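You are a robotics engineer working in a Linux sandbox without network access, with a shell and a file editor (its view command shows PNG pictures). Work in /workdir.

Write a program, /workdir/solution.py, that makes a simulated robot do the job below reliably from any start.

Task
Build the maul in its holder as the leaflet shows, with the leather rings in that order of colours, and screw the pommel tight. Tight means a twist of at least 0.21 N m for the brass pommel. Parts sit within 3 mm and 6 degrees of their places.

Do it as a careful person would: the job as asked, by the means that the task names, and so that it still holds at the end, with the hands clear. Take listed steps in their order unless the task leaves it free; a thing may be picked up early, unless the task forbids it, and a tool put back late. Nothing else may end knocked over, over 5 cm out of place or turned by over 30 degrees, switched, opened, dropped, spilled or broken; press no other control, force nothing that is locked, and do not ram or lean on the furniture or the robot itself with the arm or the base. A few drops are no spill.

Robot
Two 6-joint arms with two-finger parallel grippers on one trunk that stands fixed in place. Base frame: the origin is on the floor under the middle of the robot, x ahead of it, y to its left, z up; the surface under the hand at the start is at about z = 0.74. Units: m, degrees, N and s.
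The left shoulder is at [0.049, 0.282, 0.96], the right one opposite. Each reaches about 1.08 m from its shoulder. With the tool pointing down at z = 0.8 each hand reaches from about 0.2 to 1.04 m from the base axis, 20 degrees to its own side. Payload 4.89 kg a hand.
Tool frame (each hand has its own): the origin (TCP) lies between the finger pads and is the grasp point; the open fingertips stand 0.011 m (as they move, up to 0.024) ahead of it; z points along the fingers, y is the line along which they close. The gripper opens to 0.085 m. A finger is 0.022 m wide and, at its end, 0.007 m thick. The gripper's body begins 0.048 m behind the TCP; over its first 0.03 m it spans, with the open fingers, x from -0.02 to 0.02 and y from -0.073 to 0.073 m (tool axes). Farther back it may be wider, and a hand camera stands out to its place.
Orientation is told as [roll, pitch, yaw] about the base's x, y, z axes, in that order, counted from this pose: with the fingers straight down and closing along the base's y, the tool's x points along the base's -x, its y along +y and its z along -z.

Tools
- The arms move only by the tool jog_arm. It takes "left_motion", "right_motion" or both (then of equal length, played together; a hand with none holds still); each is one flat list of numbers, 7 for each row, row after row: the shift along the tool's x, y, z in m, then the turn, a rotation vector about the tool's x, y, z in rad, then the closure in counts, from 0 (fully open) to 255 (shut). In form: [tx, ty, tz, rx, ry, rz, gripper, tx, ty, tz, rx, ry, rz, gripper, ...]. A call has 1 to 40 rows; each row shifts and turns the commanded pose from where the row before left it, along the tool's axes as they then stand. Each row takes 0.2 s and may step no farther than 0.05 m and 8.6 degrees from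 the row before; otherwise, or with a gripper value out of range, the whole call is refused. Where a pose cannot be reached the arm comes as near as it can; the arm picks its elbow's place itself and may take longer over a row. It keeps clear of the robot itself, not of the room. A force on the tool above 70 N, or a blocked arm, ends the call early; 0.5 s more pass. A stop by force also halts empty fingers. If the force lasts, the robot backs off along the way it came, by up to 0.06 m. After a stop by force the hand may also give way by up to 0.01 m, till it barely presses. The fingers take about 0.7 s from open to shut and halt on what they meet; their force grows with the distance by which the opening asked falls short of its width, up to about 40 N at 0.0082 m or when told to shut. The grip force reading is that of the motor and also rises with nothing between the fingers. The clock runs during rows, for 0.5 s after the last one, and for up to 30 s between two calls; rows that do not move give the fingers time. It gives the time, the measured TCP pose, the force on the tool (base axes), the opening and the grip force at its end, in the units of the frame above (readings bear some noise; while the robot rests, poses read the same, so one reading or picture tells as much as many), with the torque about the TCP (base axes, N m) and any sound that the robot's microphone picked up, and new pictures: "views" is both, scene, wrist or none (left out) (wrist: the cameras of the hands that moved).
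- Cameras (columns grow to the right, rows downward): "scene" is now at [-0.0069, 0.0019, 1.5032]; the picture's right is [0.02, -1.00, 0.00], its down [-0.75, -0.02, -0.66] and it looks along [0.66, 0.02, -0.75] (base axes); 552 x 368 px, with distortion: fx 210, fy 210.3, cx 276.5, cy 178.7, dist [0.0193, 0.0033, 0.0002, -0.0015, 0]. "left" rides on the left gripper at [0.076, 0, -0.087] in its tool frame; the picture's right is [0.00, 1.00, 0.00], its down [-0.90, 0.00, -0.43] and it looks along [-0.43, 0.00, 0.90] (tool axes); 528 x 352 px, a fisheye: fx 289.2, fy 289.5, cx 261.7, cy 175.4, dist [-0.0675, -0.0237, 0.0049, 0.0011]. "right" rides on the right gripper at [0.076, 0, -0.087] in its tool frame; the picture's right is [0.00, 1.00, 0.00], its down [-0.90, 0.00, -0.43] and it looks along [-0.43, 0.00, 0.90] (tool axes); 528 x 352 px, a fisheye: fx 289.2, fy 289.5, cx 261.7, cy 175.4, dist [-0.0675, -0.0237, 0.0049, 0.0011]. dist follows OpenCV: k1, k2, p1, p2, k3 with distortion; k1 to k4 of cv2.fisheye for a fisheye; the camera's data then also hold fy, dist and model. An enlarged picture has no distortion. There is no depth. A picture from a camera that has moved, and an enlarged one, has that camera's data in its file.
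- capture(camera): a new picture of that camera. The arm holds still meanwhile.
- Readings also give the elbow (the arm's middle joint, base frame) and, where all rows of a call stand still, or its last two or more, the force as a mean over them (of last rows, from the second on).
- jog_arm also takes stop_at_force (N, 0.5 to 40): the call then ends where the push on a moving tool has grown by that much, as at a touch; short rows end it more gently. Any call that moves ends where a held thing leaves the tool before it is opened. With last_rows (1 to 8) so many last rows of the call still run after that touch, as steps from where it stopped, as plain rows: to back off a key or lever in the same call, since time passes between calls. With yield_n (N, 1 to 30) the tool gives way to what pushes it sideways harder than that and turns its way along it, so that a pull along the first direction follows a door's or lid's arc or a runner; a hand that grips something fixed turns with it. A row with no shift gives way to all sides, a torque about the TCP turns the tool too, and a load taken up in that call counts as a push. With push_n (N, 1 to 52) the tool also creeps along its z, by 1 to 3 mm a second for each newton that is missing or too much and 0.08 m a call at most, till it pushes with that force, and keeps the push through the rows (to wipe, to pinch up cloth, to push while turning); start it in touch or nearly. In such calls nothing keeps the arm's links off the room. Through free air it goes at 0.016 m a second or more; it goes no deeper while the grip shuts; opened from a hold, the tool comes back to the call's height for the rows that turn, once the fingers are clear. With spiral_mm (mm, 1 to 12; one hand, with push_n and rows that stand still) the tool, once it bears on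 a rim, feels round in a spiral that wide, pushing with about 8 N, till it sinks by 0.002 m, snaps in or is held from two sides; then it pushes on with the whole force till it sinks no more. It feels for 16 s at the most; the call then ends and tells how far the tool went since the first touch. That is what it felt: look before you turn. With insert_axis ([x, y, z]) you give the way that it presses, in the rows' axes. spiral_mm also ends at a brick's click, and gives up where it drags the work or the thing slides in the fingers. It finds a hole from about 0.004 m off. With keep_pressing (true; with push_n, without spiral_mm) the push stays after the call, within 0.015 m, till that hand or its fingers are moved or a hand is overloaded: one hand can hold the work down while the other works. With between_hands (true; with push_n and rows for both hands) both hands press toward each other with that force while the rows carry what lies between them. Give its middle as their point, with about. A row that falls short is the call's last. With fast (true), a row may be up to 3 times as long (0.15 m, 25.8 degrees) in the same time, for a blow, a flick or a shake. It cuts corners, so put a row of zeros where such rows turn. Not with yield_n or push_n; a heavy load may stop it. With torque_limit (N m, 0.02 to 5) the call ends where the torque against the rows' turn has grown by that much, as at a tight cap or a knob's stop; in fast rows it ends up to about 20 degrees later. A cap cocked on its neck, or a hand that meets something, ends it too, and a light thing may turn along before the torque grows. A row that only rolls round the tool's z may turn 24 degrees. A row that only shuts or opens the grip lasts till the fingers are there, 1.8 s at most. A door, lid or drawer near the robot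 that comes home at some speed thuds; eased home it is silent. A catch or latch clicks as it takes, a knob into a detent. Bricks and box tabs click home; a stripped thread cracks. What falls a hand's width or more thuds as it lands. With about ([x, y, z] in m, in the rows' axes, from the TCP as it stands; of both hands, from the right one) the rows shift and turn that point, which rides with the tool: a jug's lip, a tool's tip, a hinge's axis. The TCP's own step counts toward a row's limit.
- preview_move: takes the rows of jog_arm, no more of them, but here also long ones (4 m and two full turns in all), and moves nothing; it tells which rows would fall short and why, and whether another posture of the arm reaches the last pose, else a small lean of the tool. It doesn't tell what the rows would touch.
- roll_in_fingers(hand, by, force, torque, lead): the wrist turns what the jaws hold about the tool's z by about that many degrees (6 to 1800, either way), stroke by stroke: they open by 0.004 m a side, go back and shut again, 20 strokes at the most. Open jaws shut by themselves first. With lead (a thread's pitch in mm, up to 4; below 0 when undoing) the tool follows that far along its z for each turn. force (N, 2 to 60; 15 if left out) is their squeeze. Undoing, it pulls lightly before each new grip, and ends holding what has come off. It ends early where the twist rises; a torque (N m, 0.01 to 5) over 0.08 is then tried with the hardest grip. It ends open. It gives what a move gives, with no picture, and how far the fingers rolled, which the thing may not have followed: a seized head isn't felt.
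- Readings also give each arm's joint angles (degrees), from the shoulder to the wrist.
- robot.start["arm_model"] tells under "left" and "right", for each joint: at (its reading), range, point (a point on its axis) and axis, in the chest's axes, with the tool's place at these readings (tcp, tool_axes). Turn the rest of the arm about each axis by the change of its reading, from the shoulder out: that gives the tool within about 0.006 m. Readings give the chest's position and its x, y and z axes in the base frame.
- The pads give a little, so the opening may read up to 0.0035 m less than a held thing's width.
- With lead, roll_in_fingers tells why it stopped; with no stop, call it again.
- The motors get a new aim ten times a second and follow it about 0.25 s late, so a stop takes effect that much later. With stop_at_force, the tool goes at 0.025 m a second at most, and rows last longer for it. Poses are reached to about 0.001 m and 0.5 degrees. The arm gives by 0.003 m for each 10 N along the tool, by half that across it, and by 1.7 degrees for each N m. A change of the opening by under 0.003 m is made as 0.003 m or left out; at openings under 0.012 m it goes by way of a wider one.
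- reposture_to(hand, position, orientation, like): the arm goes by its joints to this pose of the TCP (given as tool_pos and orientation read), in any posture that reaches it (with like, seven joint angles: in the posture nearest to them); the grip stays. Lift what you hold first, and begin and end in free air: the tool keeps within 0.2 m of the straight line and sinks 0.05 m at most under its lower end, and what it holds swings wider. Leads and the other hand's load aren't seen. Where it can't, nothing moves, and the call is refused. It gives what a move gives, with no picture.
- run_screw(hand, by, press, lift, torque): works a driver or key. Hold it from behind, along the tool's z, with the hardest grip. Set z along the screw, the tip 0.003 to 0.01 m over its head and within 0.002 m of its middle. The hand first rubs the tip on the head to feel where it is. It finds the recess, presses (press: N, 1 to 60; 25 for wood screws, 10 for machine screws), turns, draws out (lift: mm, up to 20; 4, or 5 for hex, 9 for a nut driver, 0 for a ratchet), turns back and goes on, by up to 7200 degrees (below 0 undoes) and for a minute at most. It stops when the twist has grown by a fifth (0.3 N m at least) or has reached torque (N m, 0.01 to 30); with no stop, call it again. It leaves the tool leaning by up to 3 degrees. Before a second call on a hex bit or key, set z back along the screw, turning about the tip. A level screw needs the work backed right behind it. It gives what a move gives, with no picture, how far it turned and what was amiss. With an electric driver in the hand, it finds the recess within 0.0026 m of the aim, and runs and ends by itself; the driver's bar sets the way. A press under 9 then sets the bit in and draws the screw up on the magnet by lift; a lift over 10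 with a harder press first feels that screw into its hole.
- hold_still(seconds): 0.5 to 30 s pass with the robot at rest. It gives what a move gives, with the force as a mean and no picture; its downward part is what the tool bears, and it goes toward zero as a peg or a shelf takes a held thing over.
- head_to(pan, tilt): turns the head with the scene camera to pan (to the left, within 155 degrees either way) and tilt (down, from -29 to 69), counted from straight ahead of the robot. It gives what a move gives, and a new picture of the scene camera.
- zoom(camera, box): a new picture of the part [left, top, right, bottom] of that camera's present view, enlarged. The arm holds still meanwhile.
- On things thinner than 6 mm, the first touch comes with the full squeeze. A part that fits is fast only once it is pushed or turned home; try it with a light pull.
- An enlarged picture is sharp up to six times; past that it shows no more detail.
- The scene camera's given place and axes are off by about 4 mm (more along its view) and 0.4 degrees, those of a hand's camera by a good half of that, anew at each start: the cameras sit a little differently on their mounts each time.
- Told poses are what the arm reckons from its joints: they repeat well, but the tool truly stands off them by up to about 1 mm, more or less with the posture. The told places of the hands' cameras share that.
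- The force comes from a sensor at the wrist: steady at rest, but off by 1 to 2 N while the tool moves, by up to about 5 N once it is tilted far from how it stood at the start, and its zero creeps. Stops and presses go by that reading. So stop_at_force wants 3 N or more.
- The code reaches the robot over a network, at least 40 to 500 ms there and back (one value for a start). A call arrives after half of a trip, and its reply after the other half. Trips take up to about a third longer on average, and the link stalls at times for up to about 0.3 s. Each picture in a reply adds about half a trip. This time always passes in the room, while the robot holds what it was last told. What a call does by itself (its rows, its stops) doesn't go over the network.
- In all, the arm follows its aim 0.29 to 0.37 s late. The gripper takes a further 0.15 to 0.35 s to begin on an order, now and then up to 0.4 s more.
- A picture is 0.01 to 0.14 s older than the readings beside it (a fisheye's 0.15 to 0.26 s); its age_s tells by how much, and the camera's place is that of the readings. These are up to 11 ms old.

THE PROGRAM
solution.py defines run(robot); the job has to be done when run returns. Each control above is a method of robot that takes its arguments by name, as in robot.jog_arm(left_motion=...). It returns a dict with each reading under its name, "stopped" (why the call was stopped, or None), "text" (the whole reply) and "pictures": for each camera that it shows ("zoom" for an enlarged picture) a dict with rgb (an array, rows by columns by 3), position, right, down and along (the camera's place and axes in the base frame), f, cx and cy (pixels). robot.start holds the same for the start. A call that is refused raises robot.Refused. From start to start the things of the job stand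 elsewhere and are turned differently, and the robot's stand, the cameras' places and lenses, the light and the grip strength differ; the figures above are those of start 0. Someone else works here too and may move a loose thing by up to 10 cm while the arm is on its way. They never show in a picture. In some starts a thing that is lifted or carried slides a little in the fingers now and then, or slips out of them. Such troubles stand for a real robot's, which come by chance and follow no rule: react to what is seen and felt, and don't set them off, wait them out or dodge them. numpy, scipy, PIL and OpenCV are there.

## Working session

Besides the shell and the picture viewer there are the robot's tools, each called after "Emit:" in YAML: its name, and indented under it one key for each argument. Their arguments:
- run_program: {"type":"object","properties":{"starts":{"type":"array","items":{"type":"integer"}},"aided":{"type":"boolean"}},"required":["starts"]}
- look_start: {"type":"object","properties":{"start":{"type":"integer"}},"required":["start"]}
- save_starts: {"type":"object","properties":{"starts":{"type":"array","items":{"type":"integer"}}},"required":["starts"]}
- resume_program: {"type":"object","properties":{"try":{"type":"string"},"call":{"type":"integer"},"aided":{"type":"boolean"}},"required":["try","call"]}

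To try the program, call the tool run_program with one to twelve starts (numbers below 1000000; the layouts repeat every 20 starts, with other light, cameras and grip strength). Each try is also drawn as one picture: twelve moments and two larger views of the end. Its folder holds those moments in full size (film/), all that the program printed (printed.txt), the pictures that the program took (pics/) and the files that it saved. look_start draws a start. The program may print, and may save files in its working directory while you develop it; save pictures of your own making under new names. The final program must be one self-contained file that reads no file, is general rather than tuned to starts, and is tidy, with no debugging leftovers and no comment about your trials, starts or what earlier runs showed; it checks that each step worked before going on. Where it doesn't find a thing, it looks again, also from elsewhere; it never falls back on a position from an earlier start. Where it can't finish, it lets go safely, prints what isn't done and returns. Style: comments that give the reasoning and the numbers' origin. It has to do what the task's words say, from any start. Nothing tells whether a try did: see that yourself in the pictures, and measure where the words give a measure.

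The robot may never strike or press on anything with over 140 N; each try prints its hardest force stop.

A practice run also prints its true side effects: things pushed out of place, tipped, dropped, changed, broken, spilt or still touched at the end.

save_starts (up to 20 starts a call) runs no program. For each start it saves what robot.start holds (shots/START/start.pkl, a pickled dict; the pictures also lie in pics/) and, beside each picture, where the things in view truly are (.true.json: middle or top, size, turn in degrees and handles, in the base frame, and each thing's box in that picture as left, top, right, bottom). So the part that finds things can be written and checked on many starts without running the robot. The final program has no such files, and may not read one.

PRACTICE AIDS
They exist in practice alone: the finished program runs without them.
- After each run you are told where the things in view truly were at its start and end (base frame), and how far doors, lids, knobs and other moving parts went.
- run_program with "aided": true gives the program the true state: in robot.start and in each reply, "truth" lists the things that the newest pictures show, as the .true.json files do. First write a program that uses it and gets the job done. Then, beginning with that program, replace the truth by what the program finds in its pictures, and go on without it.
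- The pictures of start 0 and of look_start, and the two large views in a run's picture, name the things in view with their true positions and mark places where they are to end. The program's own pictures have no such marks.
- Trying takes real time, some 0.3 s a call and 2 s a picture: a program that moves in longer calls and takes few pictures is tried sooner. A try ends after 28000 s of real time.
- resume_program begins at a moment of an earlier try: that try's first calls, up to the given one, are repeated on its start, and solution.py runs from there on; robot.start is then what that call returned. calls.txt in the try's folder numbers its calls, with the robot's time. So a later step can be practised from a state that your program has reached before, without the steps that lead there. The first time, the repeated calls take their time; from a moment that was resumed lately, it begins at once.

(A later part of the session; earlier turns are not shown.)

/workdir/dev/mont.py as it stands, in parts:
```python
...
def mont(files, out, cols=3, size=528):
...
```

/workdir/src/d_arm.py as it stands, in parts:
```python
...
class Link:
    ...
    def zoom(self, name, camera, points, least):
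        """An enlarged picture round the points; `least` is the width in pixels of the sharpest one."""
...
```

Emit:
run_program:
  starts: [2,4,5,6,7,8,9,10]

```text
start 2: the program ran to its end; ended at 818 s after 436 calls; force stops 6, the hardest at 108 N; side effects: maul ring0 is still touched; maul ring2 is still touched; maul pommel is still touched; picture: runs/016_start2/film.png
truly, at the start (base frame, m): core rod middle [0.719, 0.164, 0.84], turned 60.0 degrees; maul head middle [0.459, 0.054, 0.771], turned -146.0 degrees; brass ferrule middle [0.364, -0.186, 0.746], turned 61.0 degrees; leather ring middle [0.604, 0.19, 0.745], turned 5.0 degrees; leather ring middle [0.429, 0.179, 0.745], turned -170.0 degrees; leather ring middle [0.637, -0.043, 0.745], turned 136.0 degrees; leather ring middle [0.72, 0.043, 0.745], turned -124.0 degrees; leather ring middle [0.449, -0.133, 0.745], turned 155.0 degrees; leather ring middle [0.561, 0.295, 0.745], turned -96.0 degrees; leather ring middle [0.564, -0.078, 0.745], turned 22.0 degrees; leather ring middle [0.55, -0.138, 0.745], turned -119.0 degrees; leather ring middle [0.557, -0.016, 0.745], turned 77.0 degrees; brass pommel middle [0.552, 0.198, 0.752], turned -86.0 degrees; pony jaw middle [0.508, -0.339, 0.831], turned -90.0 degrees; pony jaw middle [0.43, -0.339, 0.831], turned -90.0 degrees; silver concho middle [0.655, 0.382, 0.762], turned 90.0 degrees
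truly, at the end (base frame, m): core rod middle [0.561, 0.201, 0.84], turned 61.0 degrees; maul head middle [0.558, 0.204, 0.785], turned -120.0 degrees; brass ferrule middle [0.561, 0.202, 0.822], turned 144.0 degrees; leather ring middle [0.565, 0.198, 0.921], turned 6.0 degrees; leather ring middle [0.562, 0.201, 0.844], turned -152.0 degrees; leather ring middle [0.564, 0.198, 0.91], turned 99.0 degrees; leather ring middle [0.563, 0.199, 0.888], turned -93.0 degrees; leather ring middle [0.563, 0.2, 0.877], turned 160.0 degrees; leather ring middle [0.562, 0.2, 0.866], turned -87.0 degrees; leather ring middle [0.562, 0.2, 0.855], turned 39.0 degrees; leather ring middle [0.564, 0.198, 0.899], turned -123.0 degrees; leather ring middle [0.561, 0.201, 0.833], turned -8.0 degrees; brass pommel middle [0.566, 0.197, 0.938], turned -121.0 degrees; silver concho middle [0.655, 0.382, 0.762], turned 90.0 degrees; leather rosette middle [0.655, 0.444, 0.759], turned -90.0 degrees; maul leaflet middle [0.869, 0.05, 0.873], turned -90.0 degrees
Step 7, red ring: the red ring is no longer where it was seen.
Step 8, blue ring: the blue ring is no longer where it was seen.
Step 13, pommel: the pommel did not come tight.
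Step 13, pommel: the left arm fell short: stopped in row 12 (left hand): the force on the tool passed its limit at 108 N (the readings are from after the stop); the commanded pose is now the measured one.
Step 13, pommel: the left arm fell short: stopped in row 4 (left hand): the force on the tool passed its limit at 102 N (the readings are from after the stop); the commanded pose is now the measured one.
Step 13, pommel: the left arm fell short: stopped in row 4 (left hand): the force on the tool passed its limit at 86 N (the readings are from after the stop); the commanded pose is now the measured one.
Step 13, pommel: the left arm fell short: stopped in row 4 (left hand): the force on the tool passed its limit at 86 N (the readings are from after the stop); the commanded pose is now the measured one.
Step 13, pommel: the left arm fell short: stopped in row 4 (left hand): the force on the tool passed its limit at 101 N (the readings are from after the stop); the commanded pose is now the measured one.
Not finished: the pommel could not be fitted. Still to do: pommel.
The hands could not be taken clear: the left arm fell short: stopped in row 4 (left hand): the force on the tool passed its limit at 84 N (the readings are from after the stop); the commanded pose is now the measured one.

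start 4: the program ran to its end; ended at 425 s after 203 calls; force stops 0; side effects: none; picture: runs/016_start4/film.png
truly, at the start (base frame, m): core rod middle [0.701, -0.247, 0.84], turned -74.0 degrees; maul head middle [0.77, 0.163, 0.771], turned -153.0 degrees; brass ferrule middle [0.455, -0.072, 0.746], turned 101.0 degrees; leather ring middle [0.437, 0.004, 0.745], turned 54.0 degrees; leather ring middle [0.671, 0.162, 0.745], turned 155.0 degrees; leather ring middle [0.657, 0.091, 0.745], turned 124.0 degrees; leather ring middle [0.587, 0.09, 0.745], turned 96.0 degrees; leather ring middle [0.611, -0.223, 0.745], turned -113.0 degrees; leather ring middle [0.569, -0.017, 0.745], turned -8.0 degrees; leather ring middle [0.418, 0.075, 0.745], turned 15.0 degrees; leather ring middle [0.576, -0.121, 0.745], turned 47.0 degrees; leather ring middle [0.526, 0.128, 0.745], turned 12.0 degrees; brass pommel middle [0.689, -0.162, 0.752], turned -75.0 degrees; silver concho middle [0.705, 0.282, 0.762], turned 90.0 degrees; pony jaw middle [0.558, -0.439, 0.831], turned -90.0 degrees; leather rosette middle [0.705, 0.344, 0.759], turned -90.0 degrees
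truly, at the end (base frame, m): core rod middle [0.65, -0.02, 0.852], turned -90.0 degrees; maul head middle [0.651, -0.02, 0.796], turned -152.0 degrees; brass ferrule middle [0.65, -0.02, 0.833], turned 123.0 degrees; leather ring middle [0.65, -0.02, 0.932], turned 55.0 degrees; leather ring middle [0.65, -0.02, 0.855], turned 143.0 degrees; leather ring middle [0.65, -0.02, 0.921], turned 153.0 degrees; leather ring middle [0.65, -0.019, 0.877], turned 95.0 degrees; leather ring middle [0.65, -0.02, 0.888], turned -24.0 degrees; leather ring middle [0.65, -0.02, 0.899], turned 36.0 degrees; leather ring middle [0.65, -0.02, 0.866], turned 15.0 degrees; leather ring middle [0.651, -0.02, 0.91], turned 47.0 degrees; leather ring middle [0.65, -0.02, 0.844], turned 12.0 degrees; brass pommel middle [0.628, -0.2, 0.752], turned -21.0 degrees; pony jaw middle [0.558, -0.439, 0.831], turned -90.0 degrees; pony jaw middle [0.48, -0.439, 0.831], turned -90.0 degrees; spacer block middle [0.402, -0.445, 0.793], turned -90.0 degrees
Step 2, head: the head is no longer where it was seen.
Step 13, pommel: the left arm fell short: stopped in row 7 (left hand): the held thing left the tool; the commanded pose is now the measured one.
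Step 13, pommel: no pommel was found within reach.
Step 13, pommel: no pommel was found within reach.
Step 13, pommel: no pommel was found within reach.
Step 13, pommel: no pommel was found within reach.
Step 13, pommel: no pommel was found within reach.
Not finished: the pommel could not be fitted. Still to do: pommel.

start 5: the program ran to its end; ended at 780 s after 352 calls; force stops 0; side effects: none; picture: runs/016_start5/film.png
truly, at the start (base frame, m): core rod middle [0.457, -0.082, 0.84], turned -151.0 degrees; maul head middle [0.365, 0.201, 0.771], turned 30.0 degrees; brass ferrule middle [0.721, -0.164, 0.746], turned -128.0 degrees; leather ring middle [0.722, 0.037, 0.745], turned -18.0 degrees; leather ring middle [0.694, 0.103, 0.745], turned 121.0 degrees; leather ring middle [0.439, 0.012, 0.745], turned 11.0 degrees; leather ring middle [0.582, 0.273, 0.745], turned 13.0 degrees; leather ring middle [0.721, -0.247, 0.745], turned -119.0 degrees; leather ring middle [0.616, 0.146, 0.745], turned 160.0 degrees; leather ring middle [0.491, -0.161, 0.745], turned -69.0 degrees; leather ring middle [0.626, -0.216, 0.745], turned 61.0 degrees; leather ring middle [0.554, -0.113, 0.745], turned -15.0 degrees; brass pommel middle [0.494, 0.004, 0.752], turned 11.0 degrees; pony jaw middle [0.508, -0.389, 0.831], turned -90.0 degrees; pony jaw middle [0.43, -0.389, 0.831], turned -90.0 degrees; jaw rack middle [0.43, -0.395, 0.752], turned -90.0 degrees
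truly, at the end (base frame, m): core rod middle [0.6, 0.03, 0.852], turned -152.0 degrees; maul head middle [0.6, 0.03, 0.796], turned 67.0 degrees; brass ferrule middle [0.601, 0.03, 0.833], turned -47.0 degrees; leather ring middle [0.6, 0.03, 0.932], turned -45.0 degrees; leather ring middle [0.6, 0.03, 0.91], turned 41.0 degrees; leather ring middle [0.6, 0.03, 0.855], turned -7.0 degrees; leather ring middle [0.6, 0.03, 0.877], turned -12.0 degrees; leather ring middle [0.6, 0.03, 0.888], turned -12.0 degrees; leather ring middle [0.6, 0.03, 0.899], turned 144.0 degrees; leather ring middle [0.6, 0.03, 0.866], turned -1.0 degrees; leather ring middle [0.6, 0.03, 0.921], turned 22.0 degrees; leather ring middle [0.6, 0.03, 0.844], turned -45.0 degrees; brass pommel middle [0.6, 0.03, 0.949], turned -52.0 degrees; pony jaw middle [0.508, -0.389, 0.831], turned -90.0 degrees; pony jaw middle [0.43, -0.389, 0.831], turned -90.0 degrees; spacer block middle [0.352, -0.395, 0.793], turned -90.0 degrees
The pommel held a twist of 0.32 N m.
The maul is built and its pommel is tight.

start 6: the program ran to its end; ended at 643 s after 278 calls; force stops 0; side effects: none; picture: runs/016_start6/film.png
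truly, at the start (base frame, m): core rod middle [0.71, -0.041, 0.84], turned 43.0 degrees; maul head middle [0.448, 0.078, 0.771], turned -137.0 degrees; brass ferrule middle [0.496, -0.021, 0.746], turned -123.0 degrees; leather ring middle [0.467, -0.098, 0.745], turned -142.0 degrees; leather ring middle [0.57, 0.192, 0.745], turned 46.0 degrees; leather ring middle [0.442, -0.199, 0.745], turned -84.0 degrees; leather ring middle [0.632, 0.251, 0.745], turned 78.0 degrees; leather ring middle [0.735, -0.248, 0.745], turned -27.0 degrees; leather ring middle [0.695, 0.11, 0.745], turned 172.0 degrees; leather ring middle [0.605, -0.115, 0.745], turned 132.0 degrees; leather ring middle [0.507, -0.236, 0.745], turned -112.0 degrees; leather ring middle [0.47, 0.234, 0.745], turned 37.0 degrees; brass pommel middle [0.696, -0.12, 0.752], turned -46.0 degrees; silver concho middle [0.655, 0.332, 0.762], turned 90.0 degrees; leather rosette middle [0.655, 0.394, 0.759], turned -90.0 degrees; pony jaw middle [0.508, -0.389, 0.831], turned -90.0 degrees
truly, at the end (base frame, m): core rod middle [0.6, 0.03, 0.852], turned 28.0 degrees; maul head middle [0.6, 0.03, 0.796], turned -144.0 degrees; brass ferrule middle [0.6, 0.03, 0.833], turned -102.0 degrees; leather ring middle [0.6, 0.031, 0.932], turned -168.0 degrees; leather ring middle [0.6, 0.03, 0.855], turned 35.0 degrees; leather ring middle [0.6, 0.03, 0.866], turned -49.0 degrees; leather ring middle [0.6, 0.03, 0.877], turned 22.0 degrees; leather ring middle [0.6, 0.03, 0.888], turned -85.0 degrees; leather ring middle [0.6, 0.03, 0.899], turned 127.0 degrees; leather ring middle [0.6, 0.03, 0.921], turned 109.0 degrees; leather ring middle [0.6, 0.03, 0.91], turned -116.0 degrees; leather ring middle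 [0.601, 0.03, 0.844], turned 12.0 degrees; brass pommel middle [0.6, 0.03, 0.95], turned -93.0 degrees; pony jaw middle [0.508, -0.389, 0.831], turned -90.0 degrees; pony jaw middle [0.43, -0.389, 0.831], turned -90.0 degrees; spacer block middle [0.352, -0.395, 0.793], turned -90.0 degrees
The pommel held a twist of 0.30 N m.
The maul is built and its pommel is tight.

start 7: the program ran to its end; ended at 459 s after 193 calls; force stops 0; side effects: none; picture: runs/016_start7/film.png
truly, at the start (base frame, m): core rod middle [0.685, -0.199, 0.84], turned 62.0 degrees; maul head middle [0.678, 0.096, 0.771], turned -78.0 degrees; brass ferrule middle [0.753, -0.098, 0.746], turned 3.0 degrees; leather ring middle [0.489, -0.312, 0.745], turned 61.0 degrees; leather ring middle [0.765, 0.055, 0.745], turned 89.0 degrees; leather ring middle [0.424, -0.135, 0.745], turned -69.0 degrees; leather ring middle [0.571, 0.029, 0.745], turned 178.0 degrees; leather ring middle [0.563, -0.366, 0.745], turned -159.0 degrees; leather ring middle [0.579, -0.174, 0.745], turned -97.0 degrees; leather ring middle [0.531, -0.106, 0.745], turned 69.0 degrees; leather ring middle [0.741, -0.265, 0.745], turned 144.0 degrees; leather ring middle [0.59, 0.103, 0.745], turned -149.0 degrees; brass pommel middle [0.502, -0.181, 0.752], turned 113.0 degrees; pony jaw middle [0.558, -0.489, 0.831], turned -90.0 degrees; pony jaw middle [0.48, -0.489, 0.831], turned -90.0 degrees; silver concho middle [0.705, 0.232, 0.762], turned 90.0 degrees
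truly, at the end (base frame, m): core rod middle [0.65, -0.07, 0.852], turned 90.0 degrees; maul head middle [0.65, -0.07, 0.796], turned -78.0 degrees; brass ferrule middle [0.649, -0.07, 0.833], turned 50.0 degrees; leather ring middle [0.65, -0.07, 0.844], turned 106.0 degrees; leather ring middle [0.765, 0.055, 0.745], turned 89.0 degrees; leather ring middle [0.649, -0.07, 0.855], turned -68.0 degrees; leather ring middle [0.649, -0.07, 0.877], turned 178.0 degrees; leather ring middle [0.57, -0.368, 0.745], turned -160.0 degrees; leather ring middle [0.579, -0.174, 0.745], turned -97.0 degrees; leather ring middle [0.65, -0.07, 0.866], turned 86.0 degrees; leather ring middle [0.741, -0.265, 0.745], turned 144.0 degrees; leather ring middle [0.59, 0.103, 0.745], turned -149.0 degrees; brass pommel middle [0.502, -0.181, 0.752], turned 113.0 degrees; pony jaw middle [0.558, -0.489, 0.831], turned -90.0 degrees; pony jaw middle [0.48, -0.489, 0.831], turned -90.0 degrees; spacer block middle [0.402, -0.495, 0.793], turned -90.0 degrees
Step 5, brown ring: the brown ring is no longer where it was seen.
Step 8, blue ring: the left arm has no free way.
Step 8, blue ring: the left arm has no free way.
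Step 8, blue ring: the left arm has no free way.
Step 8, blue ring: the left arm has no free way.
Step 8, blue ring: the left arm has no free way.
Step 8, blue ring: the left arm has no free way.
Not finished: the blue ring could not be fitted. Still to do: blue ring, red ring, brown ring, brown ring, black ring, pommel.

start 8: the program ran to its end; ended at 9 s after 6 calls; force stops 0; side effects: none; picture: runs/016_start8/film.png
truly, at the start (base frame, m): core rod middle [0.635, -0.305, 0.84], turned 157.0 degrees; maul head middle [0.714, 0.178, 0.771], turned 76.0 degrees; brass ferrule middle [0.443, -0.157, 0.746], turned 178.0 degrees; leather ring middle [0.714, -0.163, 0.745], turned -97.0 degrees; leather ring middle [0.6, 0.136, 0.745], turned 168.0 degrees; leather ring middle [0.559, -0.307, 0.745], turned -178.0 degrees; leather ring middle [0.598, 0.217, 0.745], turned -125.0 degrees; leather ring middle [0.61, -0.14, 0.745], turned -80.0 degrees; leather ring middle [0.457, -0.035, 0.745], turned -76.0 degrees; leather ring middle [0.714, -0.026, 0.745], turned -173.0 degrees; leather ring middle [0.703, -0.308, 0.745], turned 17.0 degrees; leather ring middle [0.465, 0.187, 0.745], turned 50.0 degrees; brass pommel middle [0.38, -0.098, 0.752], turned 145.0 degrees; silver concho middle [0.655, 0.282, 0.762], turned 90.0 degrees; pony jaw middle [0.508, -0.439, 0.831], turned -90.0 degrees; leather rosette middle [0.655, 0.344, 0.759], turned -90.0 degrees
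truly, at the end (base frame, m): core rod middle [0.635, -0.305, 0.84], turned 157.0 degrees; maul head middle [0.714, 0.178, 0.771], turned 76.0 degrees; brass ferrule middle [0.443, -0.157, 0.746], turned 178.0 degrees; leather ring middle [0.714, -0.163, 0.745], turned -97.0 degrees; leather ring middle [0.6, 0.136, 0.745], turned 168.0 degrees; leather ring middle [0.559, -0.307, 0.745], turned -178.0 degrees; leather ring middle [0.598, 0.217, 0.745], turned -125.0 degrees; leather ring middle [0.61, -0.14, 0.745], turned -80.0 degrees; leather ring middle [0.457, -0.035, 0.745], turned -76.0 degrees; leather ring middle [0.714, -0.026, 0.745], turned -173.0 degrees; leather ring middle [0.703, -0.308, 0.745], turned 17.0 degrees; leather ring middle [0.465, 0.187, 0.745], turned 50.0 degrees; brass pommel middle [0.38, -0.098, 0.752], turned 145.0 degrees; pony jaw middle [0.508, -0.439, 0.831], turned -90.0 degrees; pony jaw middle [0.43, -0.439, 0.831], turned -90.0 degrees; spacer block middle [0.352, -0.445, 0.793], turned -90.0 degrees
Not finished: the left camera did not make out its fingers. Still to do: rod, head, ferrule, black ring, brown ring, brown ring, red ring, blue ring, red ring, brown ring, brown ring, black ring, pommel.

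start 9: the program ran to its end; ended at 642 s after 327 calls; force stops 0; side effects: none; picture: runs/016_start9/film.png
truly, at the start (base frame, m): core rod middle [0.633, -0.146, 0.84], turned 51.0 degrees; maul head middle [0.553, 0.173, 0.771], turned 177.0 degrees; brass ferrule middle [0.557, -0.083, 0.746], turned 44.0 degrees; leather ring middle [0.469, -0.029, 0.745], turned -130.0 degrees; leather ring middle [0.498, 0.241, 0.745], turned -10.0 degrees; leather ring middle [0.507, -0.162, 0.745], turned -148.0 degrees; leather ring middle [0.337, 0.151, 0.745], turned 177.0 degrees; leather ring middle [0.427, 0.035, 0.745], turned -139.0 degrees; leather ring middle [0.665, 0.195, 0.745], turned 11.0 degrees; leather ring middle [0.679, 0.124, 0.745], turned 40.0 degrees; leather ring middle [0.45, 0.146, 0.745], turned -170.0 degrees; leather ring middle [0.377, 0.239, 0.745], turned 120.0 degrees; brass pommel middle [0.34, -0.096, 0.752], turned -72.0 degrees; pony jaw middle [0.508, -0.389, 0.831], turned -90.0 degrees; pony jaw middle [0.43, -0.389, 0.831], turned -90.0 degrees; silver concho middle [0.655, 0.332, 0.762], turned 90.0 degrees
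truly, at the end (base frame, m): core rod middle [0.6, 0.03, 0.852], turned 28.0 degrees; maul head middle [0.6, 0.03, 0.796], turned 170.0 degrees; brass ferrule middle [0.6, 0.03, 0.833], turned -41.0 degrees; leather ring middle [0.6, 0.03, 0.932], turned -172.0 degrees; leather ring middle [0.6, 0.03, 0.855], turned -28.0 degrees; leather ring middle [0.6, 0.03, 0.921], turned 174.0 degrees; leather ring middle [0.6, 0.03, 0.899], turned 146.0 degrees; leather ring middle [0.6, 0.03, 0.888], turned -168.0 degrees; leather ring middle [0.6, 0.03, 0.877], turned -15.0 degrees; leather ring middle [0.6, 0.03, 0.91], turned -40.0 degrees; leather ring middle [0.6, 0.03, 0.866], turned 168.0 degrees; leather ring middle [0.6, 0.03, 0.844], turned 134.0 degrees; brass pommel middle [0.6, 0.03, 0.949], turned -144.0 degrees; pony jaw middle [0.508, -0.389, 0.831], turned -90.0 degrees; pony jaw middle [0.43, -0.389, 0.831], turned -90.0 degrees; spacer block middle [0.352, -0.395, 0.793], turned -90.0 degrees
The pommel held a twist of 0.33 N m.
The maul is built and its pommel is tight.

start 10: the program ran to its end; ended at 710 s after 339 calls; force stops 0; side effects: none; picture: runs/016_start10/film.png
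truly, at the start (base frame, m): core rod middle [0.697, -0.114, 0.84], turned 105.0 degrees; maul head middle [0.617, 0.295, 0.771], turned -142.0 degrees; brass ferrule middle [0.48, -0.189, 0.746], turned 80.0 degrees; leather ring middle [0.515, -0.034, 0.745], turned -43.0 degrees; leather ring middle [0.554, -0.136, 0.745], turned 65.0 degrees; leather ring middle [0.666, 0.18, 0.745], turned -125.0 degrees; leather ring middle [0.556, 0.172, 0.745], turned 8.0 degrees; leather ring middle [0.373, -0.014, 0.745], turned 65.0 degrees; leather ring middle [0.471, 0.233, 0.745], turned -3.0 degrees; leather ring middle [0.385, -0.091, 0.745], turned 170.0 degrees; leather ring middle [0.476, 0.088, 0.745], turned -151.0 degrees; leather ring middle [0.717, 0.043, 0.745], turned -138.0 degrees; brass pommel middle [0.403, -0.148, 0.752], turned 159.0 degrees; pony jaw middle [0.508, -0.339, 0.831], turned -90.0 degrees; pony jaw middle [0.43, -0.339, 0.831], turned -90.0 degrees; jaw rack middle [0.43, -0.345, 0.752], turned -90.0 degrees
truly, at the end (base frame, m): core rod middle [0.6, 0.08, 0.852], turned 88.0 degrees; maul head middle [0.6, 0.08, 0.796], turned -134.0 degrees; brass ferrule middle [0.6, 0.08, 0.833], turned 67.0 degrees; leather ring middle [0.6, 0.08, 0.844], turned -52.0 degrees; leather ring middle [0.6, 0.08, 0.921], turned 31.0 degrees; leather ring middle [0.6, 0.08, 0.866], turned -110.0 degrees; leather ring middle [0.6, 0.08, 0.899], turned -4.0 degrees; leather ring middle [0.6, 0.08, 0.888], turned 41.0 degrees; leather ring middle [0.6, 0.08, 0.877], turned -22.0 degrees; leather ring middle [0.6, 0.08, 0.91], turned 141.0 degrees; leather ring middle [0.599, 0.08, 0.855], turned -165.0 degrees; leather ring middle [0.6, 0.08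, 0.932], turned -175.0 degrees; brass pommel middle [0.6, 0.08, 0.95], turned 96.0 degrees; pony jaw middle [0.508, -0.339, 0.831], turned -90.0 degrees; pony jaw middle [0.43, -0.339, 0.831], turned -90.0 degrees; spacer block middle [0.352, -0.345, 0.793], turned -90.0 degrees
Step 4, black ring: the black ring is no longer where it was seen.
The pommel held a twist of 0.31 N m.
The maul is built and its pommel is tight.
```

```bash
cd /workdir; L=runs/016_start2/log.txt; sed -n '/-- take pommel/,/>> Step 13/p' $L | grep -v ' hold ' | cut -c1-190 | awk 'NR<=42 || NR%6==0' | head -64; echo ====5; sed -n '/-- take pommel/,$p' runs/016_start5/log.txt | tail -42 | grep -v ' hold ' | cut -c1-150
```

```text
-- take pommel
#196 475.8 jog_ l [550.3 198.5 852.5] [0.1, -0.2, -45.1] F [0.2, 0.0, 1.4] T [-0.02, 0.04, 0.01] w 0.0449 0.2   
   fit082 pommel sup 0.94 at [550.9  197.97 740.32] d [ 0.51 -0.5   0.32] rot [0. 0. 0.]
#198 480.7 jog_ l [551.1 198.2 768.4] [0.1, -0.2, -45.1] F [0.6, 0.3, 1.0] T [-0.04, 0.08, 0.01] w 0.0449 0.1 {'stop_at_force': 6.0}  
   fit083 pommel sup 0.94 at [551.13 197.98 739.98] d [ 0.23  0.01 -0.33] rot [0. 0. 0.]
#200 483.3 jog_ l [551.1 198.2 768.5] [-0.2, 0.1, -45.1] F [-0.1, 0.62, 0.73] T [-0.1, -0.02, 0.0] w 0.0308 29.9   
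#201 484.7 jog_ l [550.8 198.1 808.5] [-0.2, 0.1, -45.1] F [0.0, -0.5, -0.5] T [0.07, 0.02, -0.02] w 0.0308 29.5   
-- thread left
#202 488.3 jog_ l [ 599.1   79.3 1014.8] [0.2, 0.3, -45.1] F [0.28, -0.13, -0.26] T [-0.08, -0.01, -0.01] w 0.0308 29.7   
   fit084 pommel sup 0.96 at [598.82  79.22 986.3 ] d [-0.38 -0.08  0.02] rot [-0.08 -0.07  0.  ]
   fit085 other sup 0.91 at [600.76  80.99 950.7 ] d [ 1.08  1.56 -0.3 ] rot [0. 0. 0.]
   fit086 pommel sup 0.96 at [599.86  79.67 985.94] d [ 0.81  0.22 -0.36] rot [0. 0. 0.]
   fit087 other sup 0.84 at [600.15  79.89 951.09] d [0.47 0.47 0.09] rot [0. 0. 0.]
#205 492.9 jog_ l [599.5  79.2 975.1] [0.1, 0.3, -45.1] F [0.5, 0.0, 1.8] T [-0.01, 0.1, 0.0] w 0.0308 29.6 {'stop_at_force': 5.0} stopped in row 14 (left hand): FORCE 
   fit088 black sup 0.80 at [601.56  81.17 925.83] d [ 1.88  1.74 -0.67] rot [0. 0. 0.]
   fit089 pommel sup 0.94 at [599.18  79.37 946.84] d [-0.5  -0.06  4.34] rot [0. 0. 0.]
#208 496.4 jog_ l [599.6  79.3 974.6] [-0.2, -0.3, 175.0] F [0.9, 0.7, 0.8] T [-0.1, 0.06, 0.03] w 0.0308 29.5 {'torque_limit': 0.1}  
#209 501.1 jog_ l [599.7  79.2 974.6] [-0.1, -0.3, 144.7] F [0.1, 1.1, 0.8] T [-0.16, -0.01, -0.02] w 0.0405 0.0   
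#210 503.1 jog_ l [599.8  79.3 974.6] [-0.1, -0.3, 144.7] F [0.05, 1.02, 0.92] T [-0.13, -0.01, -0.01] w 0.0308 23.3   
#211 507.4 jog_ l [599.9  79.2 972.9] [-0.2, -0.2, 174.9] F [0.5, 0.7, 0.9] T [-0.07, 0.06, 0.03] w 0.0308 23.3 {'torque_limit': 0.1}  
#212 512.2 jog_ l [599.9  79.1 972.7] [-0.1, -0.4, 144.8] F [-0.1, 0.2, 1.2] T [-0.04, 0.01, -0.01] w 0.0405 0.1   
#213 514.2 jog_ l [599.9  79.1 972.7] [-0.1, -0.4, 144.9] F [-0.08, 0.5, 1.17] T [-0.04, -0.01, -0.01] w 0.0308 23.9   
#214 520.5 jog_ l [599.8  79.4 971.6] [-0.1, -0.1, 174.3] F [0.7, 0.9, 1.0] T [-0.12, 0.12, 0.02] w 0.0308 23.4 {'torque_limit': 0.1}  
#215 525.1 jog_ l [599.8  79.2 971.4] [0.0, -0.3, 144.8] F [-0.1, -0.1, 0.6] T [0.01, -0.02, 0.0] w 0.0405 0.0   
#216 527.0 jog_ l [599.9  79.2 971.5] [0.0, -0.3, 144.8] F [-0.04, -0.15, 0.48] T [0.02, -0.01, 0.0] w 0.0308 23.9   
#217 531.4 jog_ l [599.8  79.5 970.1] [-0.1, 0.0, 175.1] F [0.3, 0.8, 1.8] T [-0.13, 0.01, 0.01] w 0.0308 23.5 {'torque_limit': 0.1}  
#218 536.1 jog_ l [599.8  78.8 969.7] [-0.2, -0.3, 145.0] F [0.1, -0.1, 0.8] T [0.01, 0.01, 0.0] w 0.0405 0.0   
#219 538.1 jog_ l [599.8  78.9 969.8] [-0.2, -0.2, 145.0] F [0.3, 0.3, 1.04] T [-0.03, 0.02, 0.01] w 0.0308 23.4   
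#220 543.6 jog_ l [600.   79.5 968.1] [-0.1, -0.2, 174.5] F [0.5, -0.4, 1.0] T [0.04, 0.04, 0.0] w 0.0308 23.6 {'torque_limit': 0.1}  
#221 548.4 jog_ l [599.7  79.3 968.2] [0.0, -0.3, 145.2] F [0.0, 0.1, 0.8] T [-0.02, -0.01, 0.0] w 0.0405 0.1   
#222 550.3 jog_ l [599.7  79.4 968.2] [0.0, -0.3, 145.1] F [0.12, -0.03, 0.58] T [0.03, 0.02, 0.0] w 0.0308 23.2   
#223 555.1 jog_ l [600.   79.2 966.9] [-0.1, -0.2, 174.7] F [-0.5, 0.9, 0.1] T [-0.11, 0.0, 0.0] w 0.0308 23.6 {'torque_limit': 0.1}  
#224 559.8 jog_ l [599.8  79.  966.7] [0.0, -0.3, 145.0] F [0.5, 0.2, 0.9] T [-0.03, 0.06, 0.0] w 0.0405 0.1   
#225 561.9 jog_ l [599.9  79.1 966.7] [0.0, -0.3, 145.0] F [0.74, 0.25, 1.01] T [-0.05, 0.1, 0.01] w 0.0304 23.8   
#226 566.3 jog_ l [599.8  79.2 965.7] [-0.1, -0.1, -178.0] F [0.5, -0.3, 1.1] T [-0.25, 0.08, 0.03] w 0.0304 23.3 {'torque_limit': 0.1}  
#227 571.0 jog_ l [599.8  79.3 965.8] [0.1, -0.4, 145.3] F [-0.3, 0.3, 0.3] T [-0.05, -0.04, 0.01] w 0.04 0.2   
#228 573.6 jog_ l [599.8  79.4 965.8] [0.1, -0.4, 144.8] F [0.14, 0.44, 0.92] T [-0.06, 0.01, 0.0] w 0.0312 29.4   
#229 576.8 jog_ l [599.7  79.3 965.6] [0.2, -0.4, 102.2] F [-0.6, -0.3, 1.0] T [0.06, -0.07, -0.06] w 0.0312 28.7 {'torque_limit': 0.1} stopped in row 8 (left hand): the torque grew by the a
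   fit090 black sup 0.63 at [599.32  79.86 927.1 ] d [-0.36  0.43  0.6 ] rot [0. 0. 0.]
   fit091 pommel sup 1.00 at [599.34  79.65 937.97] d [-0.35  0.22 -4.53] rot [0. 0. 0.]
#232 579.5 jog_ l [599.6  79.3 965.7] [0.5, -0.3, 40.0] F [0.5, -0.2, 0.8] T [0.02, 0.05, -0.02] w 0.0407 0.0   
#234 582.5 jog_ l [599.6  79.3 965.8] [0.4, -0.3, 40.1] F [0.27, 0.11, 0.93] T [-0.04, 0.07, -0.01] w 0.0317 27.3   
#245 594.9 jog_ l [599.6  79.4 965.7] [0.4, 0.0, 16.5] F [0.5, 0.6, 1.1] T [-0.08, 0.07, 0.16] w 0.0317 26.9   
#257 608.3 jog_ l [599.5  79.5 965.6] [0.1, 0.2, -7.6] F [0.2, 0.6, 1.1] T [-0.11, 0.0, 0.09] w 0.0304 25.2   
#269 621.7 jog_ l [599.3  79.7 965.5] [0.0, 0.2, -31.4] F [0.9, 0.3, 0.8] T [-0.05, 0.11, 0.26] w 0.0312 26.6   
#281 635.2 jog_ l [599.5  79.5 965.4] [0.0, 0.3, -55.6] F [0.4, 0.3, 0.8] T [-0.02, 0.05, 0.19] w 0.0304 24.7   
#293 648.6 jog_ l [599.7  79.2 965.3] [0.0, 0.3, -79.7] F [-0.3, 0.0, 0.5] T [-0.01, -0.05, 0.17] w 0.0317 26.7   
#304 663.4 jog_ l [599.6  79.1 965.5] [0.2, 0.1, 28.1] F [0.3, -0.2, 1.2] T [0.01, 0.12, 0.3] w 0.0304 25.7   
#316 676.8 jog_ l [599.5  79.3 965.3] [0.1, 0.1, 3.7] F [-0.2, 0.2, 0.8] T [-0.02, -0.02, 0.16] w 0.0312 26.8   
#328 690.2 jog_ l [599.6  79.4 965.3] [0.0, 0.3, -19.7] F [0.4, -0.1, 0.7] T [0.02, 0.04, 0.25] w 0.0317 27.8   
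#340 703.6 jog_ l [599.5  79.5 965.2] [0.0, 0.3, -43.7] F [0.9, 0.3, 1.0] T [-0.03, 0.12, 0.35] w 0.0312 26.2   
#352 717.1 jog_ l [599.7  79.4 965.2] [0.0, 0.3, -68.2] F [-0.1, 0.1, 0.0] T [-0.01, -0.08, 0.05] w 0.0308 26.6   
#364 732.9 jog_ l [599.7  79.5 965.1] [0.4, -0.1, 39.2] F [0.7, -0.16, 0.98] T [-0.03, 0.07, 0.01] w 0.0312 26.0   
#375 745.2 jog_ l [599.8  79.5 965.1] [0.1, 0.1, 15.7] F [-0.4, -0.2, 0.7] T [-0.04, 0.06, 0.25] w 0.0304 24.4   
#387 758.7 jog_ l [600.1  79.3 965. ] [0.1, 0.0, -8.6] F [0.3, 0.0, 0.6] T [-0.03, -0.05, 0.14] w 0.0312 26.4   
#399 772.1 jog_ l [599.9  79.3 964.9] [0.0, 0.2, -32.3] F [0.3, 0.4, 0.3] T [-0.06, 0.03, 0.25] w 0.0317 27.3   
#411 785.6 jog_ l [599.8  79.4 964.9] [0.0, 0.1, -56.1] F [0.4, -0.2, 1.0] T [0.03, 0.08, 0.31] w 0.0312 26.2   
#423 799.1 jog_ l [599.7  79.4 964.9] [0.0, 0.1, -80.2] F [1.1, 0.5, 1.5] T [-0.08, 0.14, 0.21] w 0.0304 24.2   
====5
#316 725.1 jog_ r [599.7  30.5 965.6] [-0.1, -0.1, 13.4] F [0.7, -0.4, 0.4] T [0.01, 0.04, 0.3] w 0.0315 31.5   
#318 727.8 jog_ r [599.7  30.5 965.6] [-0.1, -0.1, 9.1] F [0.0, -0.8, 0.1] T [0.1, -0.04, 0.25] w 0.0315 31.4   
#320 730.5 jog_ r [599.7  30.5 965.6] [-0.1, -0.1, 5.2] F [-0.1, -0.8, 0.4] T [0.1, -0.04, 0.2] w 0.0313 30.6   
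#322 733.1 jog_ r [599.7  30.5 965.6] [-0.1, -0.1, 0.8] F [-0.1, -1.0, -0.1] T [0.11, -0.05, 0.05] w 0.0309 29.9   
#324 735.7 jog_ r [599.6  30.5 965.6] [-0.1, -0.1, -2.6] F [-0.6, -0.6, 0.5] T [0.07, -0.09, 0.23] w 0.0304 28.6   
#326 738.4 jog_ r [599.6  30.5 965.6] [-0.1, -0.1, -6.6] F [0.1, -0.6, 0.1] T [0.06, 0.01, 0.41] w 0.0309 29.2   
#328 741.0 jog_ r [599.5  30.5 965.6] [-0.1, -0.1, -10.5] F [0.1, -0.4, 0.4] T [0.06, -0.01, 0.42] w 0.0313 30.8   
#330 743.7 jog_ r [599.5  30.5 965.6] [-0.1, -0.1, -14.5] F [0.2, -1.3, 0.0] T [0.14, -0.01, 0.4] w 0.0313 30.9   
#332 746.4 jog_ r [599.4  30.5 965.5] [-0.1, -0.1, -18.6] F [0.0, -0.7, 0.1] T [0.07, 0.0, 0.3] w 0.0315 31.9   
#334 749.0 jog_ r [599.4  30.5 965.5] [-0.1, -0.1, -22.7] F [-0.1, -0.8, -0.3] T [0.1, -0.03, 0.25] w 0.0315 31.9   
#336 751.7 jog_ r [599.3  30.5 965.5] [-0.1, -0.1, -26.9] F [0.0, -0.6, 0.0] T [0.1, -0.02, 0.19] w 0.0313 31.4   
#338 754.4 jog_ r [599.3  30.6 965.5] [-0.1, -0.1, -31.0] F [0.3, -0.8, -0.2] T [0.14, 0.03, 0.07] w 0.0313 30.0   
#340 757.0 jog_ r [599.3  30.6 965.6] [-0.1, -0.1, -35.0] F [0.2, -0.6, 0.2] T [0.1, -0.01, 0.12] w 0.0304 28.6   
#342 761.5 jog_ r [599.2  30.7 965.5] [0.1, -0.1, 88.8] F [0.3, -0.7, 0.0] T [0.07, 0.04, 0.01] w 0.0399 0.1   
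#344 764.8 jog_ r [599.2  30.7 965.8] [-0.4, -0.1, 88.7] F [0.73, -0.64, 0.59] T [0.07, 0.04, -0.01] w 0.0309 29.1   
#345 766.1 jog_ r [599.1  30.8 965.8] [-0.2, -0.1, 85.0] F [0.6, -0.5, 2.9] T [0.09, 0.12, 0.09] w 0.0304 27.6   
#347 768.7 jog_ r [599.3  31.1 965.9] [-0.1, -0.1, 81.8] F [0.5, 0.3, 0.3] T [0.12, 0.0, 0.46] w 0.0309 34.7   
#349 772.1 jog_ r [599.6  31.3 990.7] [-0.1, 0.0, 80.3] F [0.2, -0.9, -0.5] T [0.13, 0.0, -0.03] w 0.046 0.1   
>> The pommel held a twist of 0.32 N m.
-- is_seated left
   fit087 pommel sup 0.92 at [598.28  31.7  938.17] d [-1.61  1.18  0.67] rot [0. 0. 0.]
>> The maul is built and its pommel is tight.
-- clear_hands
#351 776.0 jog_ l [ 519.9  439.8 1121. ] [0.2, 0.1, 0.0] F [-0.3, 0.1, 0.1] T [0.02, -0.05, 0.02] w 0.0752 0.0   
#352 780.1 jog_ r [ 519.9 -440.2 1119.1] [0.2, -0.1, -0.1] F [0.0, -0.5, -0.4] T [0.08, -0.01, -0.02] w 0.046 0.1   
```

```bash
cd /workdir && echo ==4; sed -n '/-- take pommel/,$p' runs/016_start4/log.txt | head -28 | cut -c1-200; echo ==7; sed -n '/-- take blue/,$p' runs/016_start7/log.txt | head -18 | cut -c1-200; echo ==8; cat runs/016_start8/log.txt | cut -c1-200; grep -h "fingers rolled" runs/015_start3/log.txt | cut -c200-
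```

```text
==4
-- take pommel
#179 397.5 jog_ r [ 519.2 -439.7 1120. ] [-0.2, 0.1, -0.1] F [0.8, 0.8, -0.2] T [-0.11, 0.12, 0.02] w 0.0748 0.2   
#180 401.5 jog_ l [ 688.  -162.3  852.4] [0.0, 0.0, -44.8] F [-0.1, 0.1, 0.5] T [-0.03, -0.02, 0.02] w 0.0455 0.1   
   fit093 pommel sup 0.96 at [ 688.5  -161.76  741.32] d [0.5  0.69 1.32] rot [0. 0. 0.]
#182 406.4 jog_ l [ 688.3 -161.5  769.1] [0.0, 0.0, -44.8] F [-0.1, 0.2, 0.4] T [-0.06, -0.02, 0.02] w 0.0455 0.0 {'stop_at_force': 6.0}  
   fit094 pommel sup 0.93 at [ 689.09 -162.01  740.08] d [ 0.59 -0.25 -1.23] rot [0. 0. 0.]
#184 409.2 jog_ l [ 688.3 -161.5  769.1] [-0.1, -0.1, -44.8] F [-0.19, 0.29, 0.53] T [-0.08, -0.05, 0.02] w 0.0316 31.6   
#185 410.6 jog_ l [ 688.3 -161.7  808.7] [0.0, -0.1, -44.8] F [-0.3, 0.4, -1.4] T [-0.07, -0.05, 0.0] w 0.0316 31.3   
-- thread left
#186 412.7 jog_ l [ 688.6 -161.9 1009.4] [0.0, -0.3, -44.8] F [-0.2, 0.4, -0.5] T [-0.06, -0.04, -0.02] w 0.0232 0.1  stopped in row 7 (left hand): the held thing left the tool ['heard: thud']
>> Step 13, pommel: the left arm fell short: stopped in row 7 (left hand): the held thing left the tool; the commanded pose is now the measured one.
-- clear_hands
#187 414.7 jog_ l [ 688.7 -161.8 1029. ] [0.0, -0.3, -44.8] F [-0.1, 0.8, -0.7] T [-0.11, -0.02, 0.01] w 0.0464 0.0   
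-- survey
#188 419.0 jog_ l [ 518.3  440.  1119.6] [0.1, -0.2, -0.2] F [-0.4, -0.1, 0.0] T [0.01, -0.07, 0.01] w 0.0464 0.0   
   seen pommel(887,-199)1.00 pommel(630,-202)0.85 pommel(630,-202)0.86
   seen pommel(708,314)0.80
-- take pommel
>> Step 13, pommel: no pommel was found within reach.
-- clear_hands
-- survey
   seen pommel(887,-199)1.00 pommel(630,-202)0.83 pommel(630,-202)0.81
   seen pommel(708,314)0.79
-- take pommel
>> Step 13, pommel: no pommel was found within reach.
-- clear_hands
-- survey
   seen pommel(887,-199)1.00 pommel(630,-202)0.82 pommel(630,-202)0.81
==7
-- take blue
#112 263.3 jog_ r [ 519.8 -439.9 1119.8] [0.2, -0.3, 0.2] F [-0.3, 1.0, 0.1] T [-0.15, -0.02, -0.02] w 0.0752 0.0   
#113 266.7 jog_ l [ 556.9 -363.1  852.4] [0.1, -36.2, -60.0] F [-0.4, 1.7, -0.1] T [-0.22, -0.01, -0.04] w 0.05 0.1   
   fit050 blue sup 0.95 at [ 564.35 -368.11  738.31] d [ 4.14  0.01 -1.69] rot [0. 0. 0.]
#115 271.9 jog_ l [ 561.4 -362.8  765.4] [0.1, -36.1, -60.0] F [-0.4, 0.8, 0.2] T [-0.09, -0.02, 0.01] w 0.05 0.0 {'stop_at_force': 6.0}  
   fit051 blue sup 0.98 at [ 564.16 -368.07  739.97] d [-0.19  0.05  1.66] rot [0. 0. 0.]
#117 274.8 jog_ l [ 561.4 -362.8  765.6] [0.1, -36.1, -60.0] F [-0.63, 0.74, 0.14] T [-0.08, -0.05, 0.04] w 0.0365 39.6   
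#118 276.2 jog_ l [ 561.7 -362.5  805.4] [0.1, -36.1, -60.0] F [-0.3, 1.0, 0.3] T [-0.1, 0.01, -0.02] w 0.0365 38.8   
-- thread left
>> Step 8, blue ring: the left arm has no free way.
-- clear_hands
-- put_back left
#119 277.8 jog_ l [ 561.9 -362.5  835.7] [0.1, -36.1, -60.0] F [-0.1, 0.9, -1.1] T [-0.18, -0.02, -0.03] w 0.0365 39.2   
#120 279.2 jog_ l [ 560.9 -362.7  795.3] [0.1, -36.1, -60.0] F [-0.4, 1.5, -0.4] T [-0.21, -0.04, -0.03] w 0.0365 38.8   
#121 283.7 jog_ l [ 561.9 -363.4  765.5] [0.1, -36.2, -60.0] F [-0.2, 0.8, 0.8] T [-0.14, -0.04, 0.01] w 0.0365 39.1 {'stop_at_force': 4.0} stopped in row 16 (left hand): FORCE 
#122 286.7 jog_ l [ 562.  -363.1  991.1] [0.1, -36.1, -60.0] F [-0.7, 1.2, -0.7] T [-0.18, -0.08, 0.0] w 0.0511 0.0   
-- survey
#123 292.3 jog_ l [ 520.9  441.  1118.7] [0.0, -0.1, 0.0] F [-0.1, 0.1, 0.0] T [-0.03, -0.01, 0.01] w 0.0511 0.0   
==8
#1 2.7 jog_ l [ 520.   440.  1120.2] [0.0, -0.1, 0.1] F [0.6, -0.3, 0.1] T [0.05, 0.06, -0.01] w 0.0853 0.1   
#2 4.5 jog_ l [ 520.1  440.  1120.2] [0.0, 0.0, 0.1] F [0.65, -0.14, -0.03] T [0.03, 0.06, -0.01] w 0.0651 0.1   
   fit001 pads sup 0.72 at [ 519.25  440.15 1121.05] d [-0.85  0.15  0.85] rot [ 0.04  0.   -0.06]
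#4 6.7 jog_ l [ 520.1  440.  1120.2] [0.0, 0.0, 0.1] F [0.66, -0.17, -0.04] T [-0.02, 0.07, -0.01] w 0.0353 0.1   
   fit002 pads sup 0.97 at [ 516.87  441.22 1124.62] d [-3.23  1.22  4.42] rot [ 0.09  0.   -0.12]
>> Not finished: the left camera did not make out its fingers. Still to do: rod, head, ferrule, black ring, brown ring, brown ring, red ring, blue ring, red ring, brown ring, brown ring, black ring, p
-- clear_hands
#6 8.9 jog_ r [ 519.6 -439.9 1119.9] [0.0, 0.0, 0.0] F [-0.2, -0.1, -0.2] T [0.04, -0.01, 0.0] w 0.0853 0.0   
 wrist rose to the torque asked for ['fingers rolled: 29.0', 'strokes: 2', 'stopped: the twist at the wrist rose to the torque asked for']
```

```bash
cd /workdir && ls runs/016_start4/pics | tail -22 | grep png | tr '\n' ' '; python3 - <<'EOF'
import sys,glob; sys.path.insert(0,'dev'); from mont import mont
p=sorted(glob.glob('runs/016_start4/pics/*zoom.png'))
mont(['runs/016_start8/fit001_pads.jpg','runs/016_start8/fit002_pads.jpg',p[-6],p[-3],p[-1],sorted(glob.glob('runs/016_start7/pics/*zoom.png'))[-3]],'pics/v.png',3,480)
EOF
```

```text
229_zoom.png 230_zoom.png 231_zoom.png 232_zoom.png 233_zoom.png 234_zoom.png 235_zoom.png 236_zoom.png 237_zoom.png 238_zoom.png 239_zoom.png 
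```

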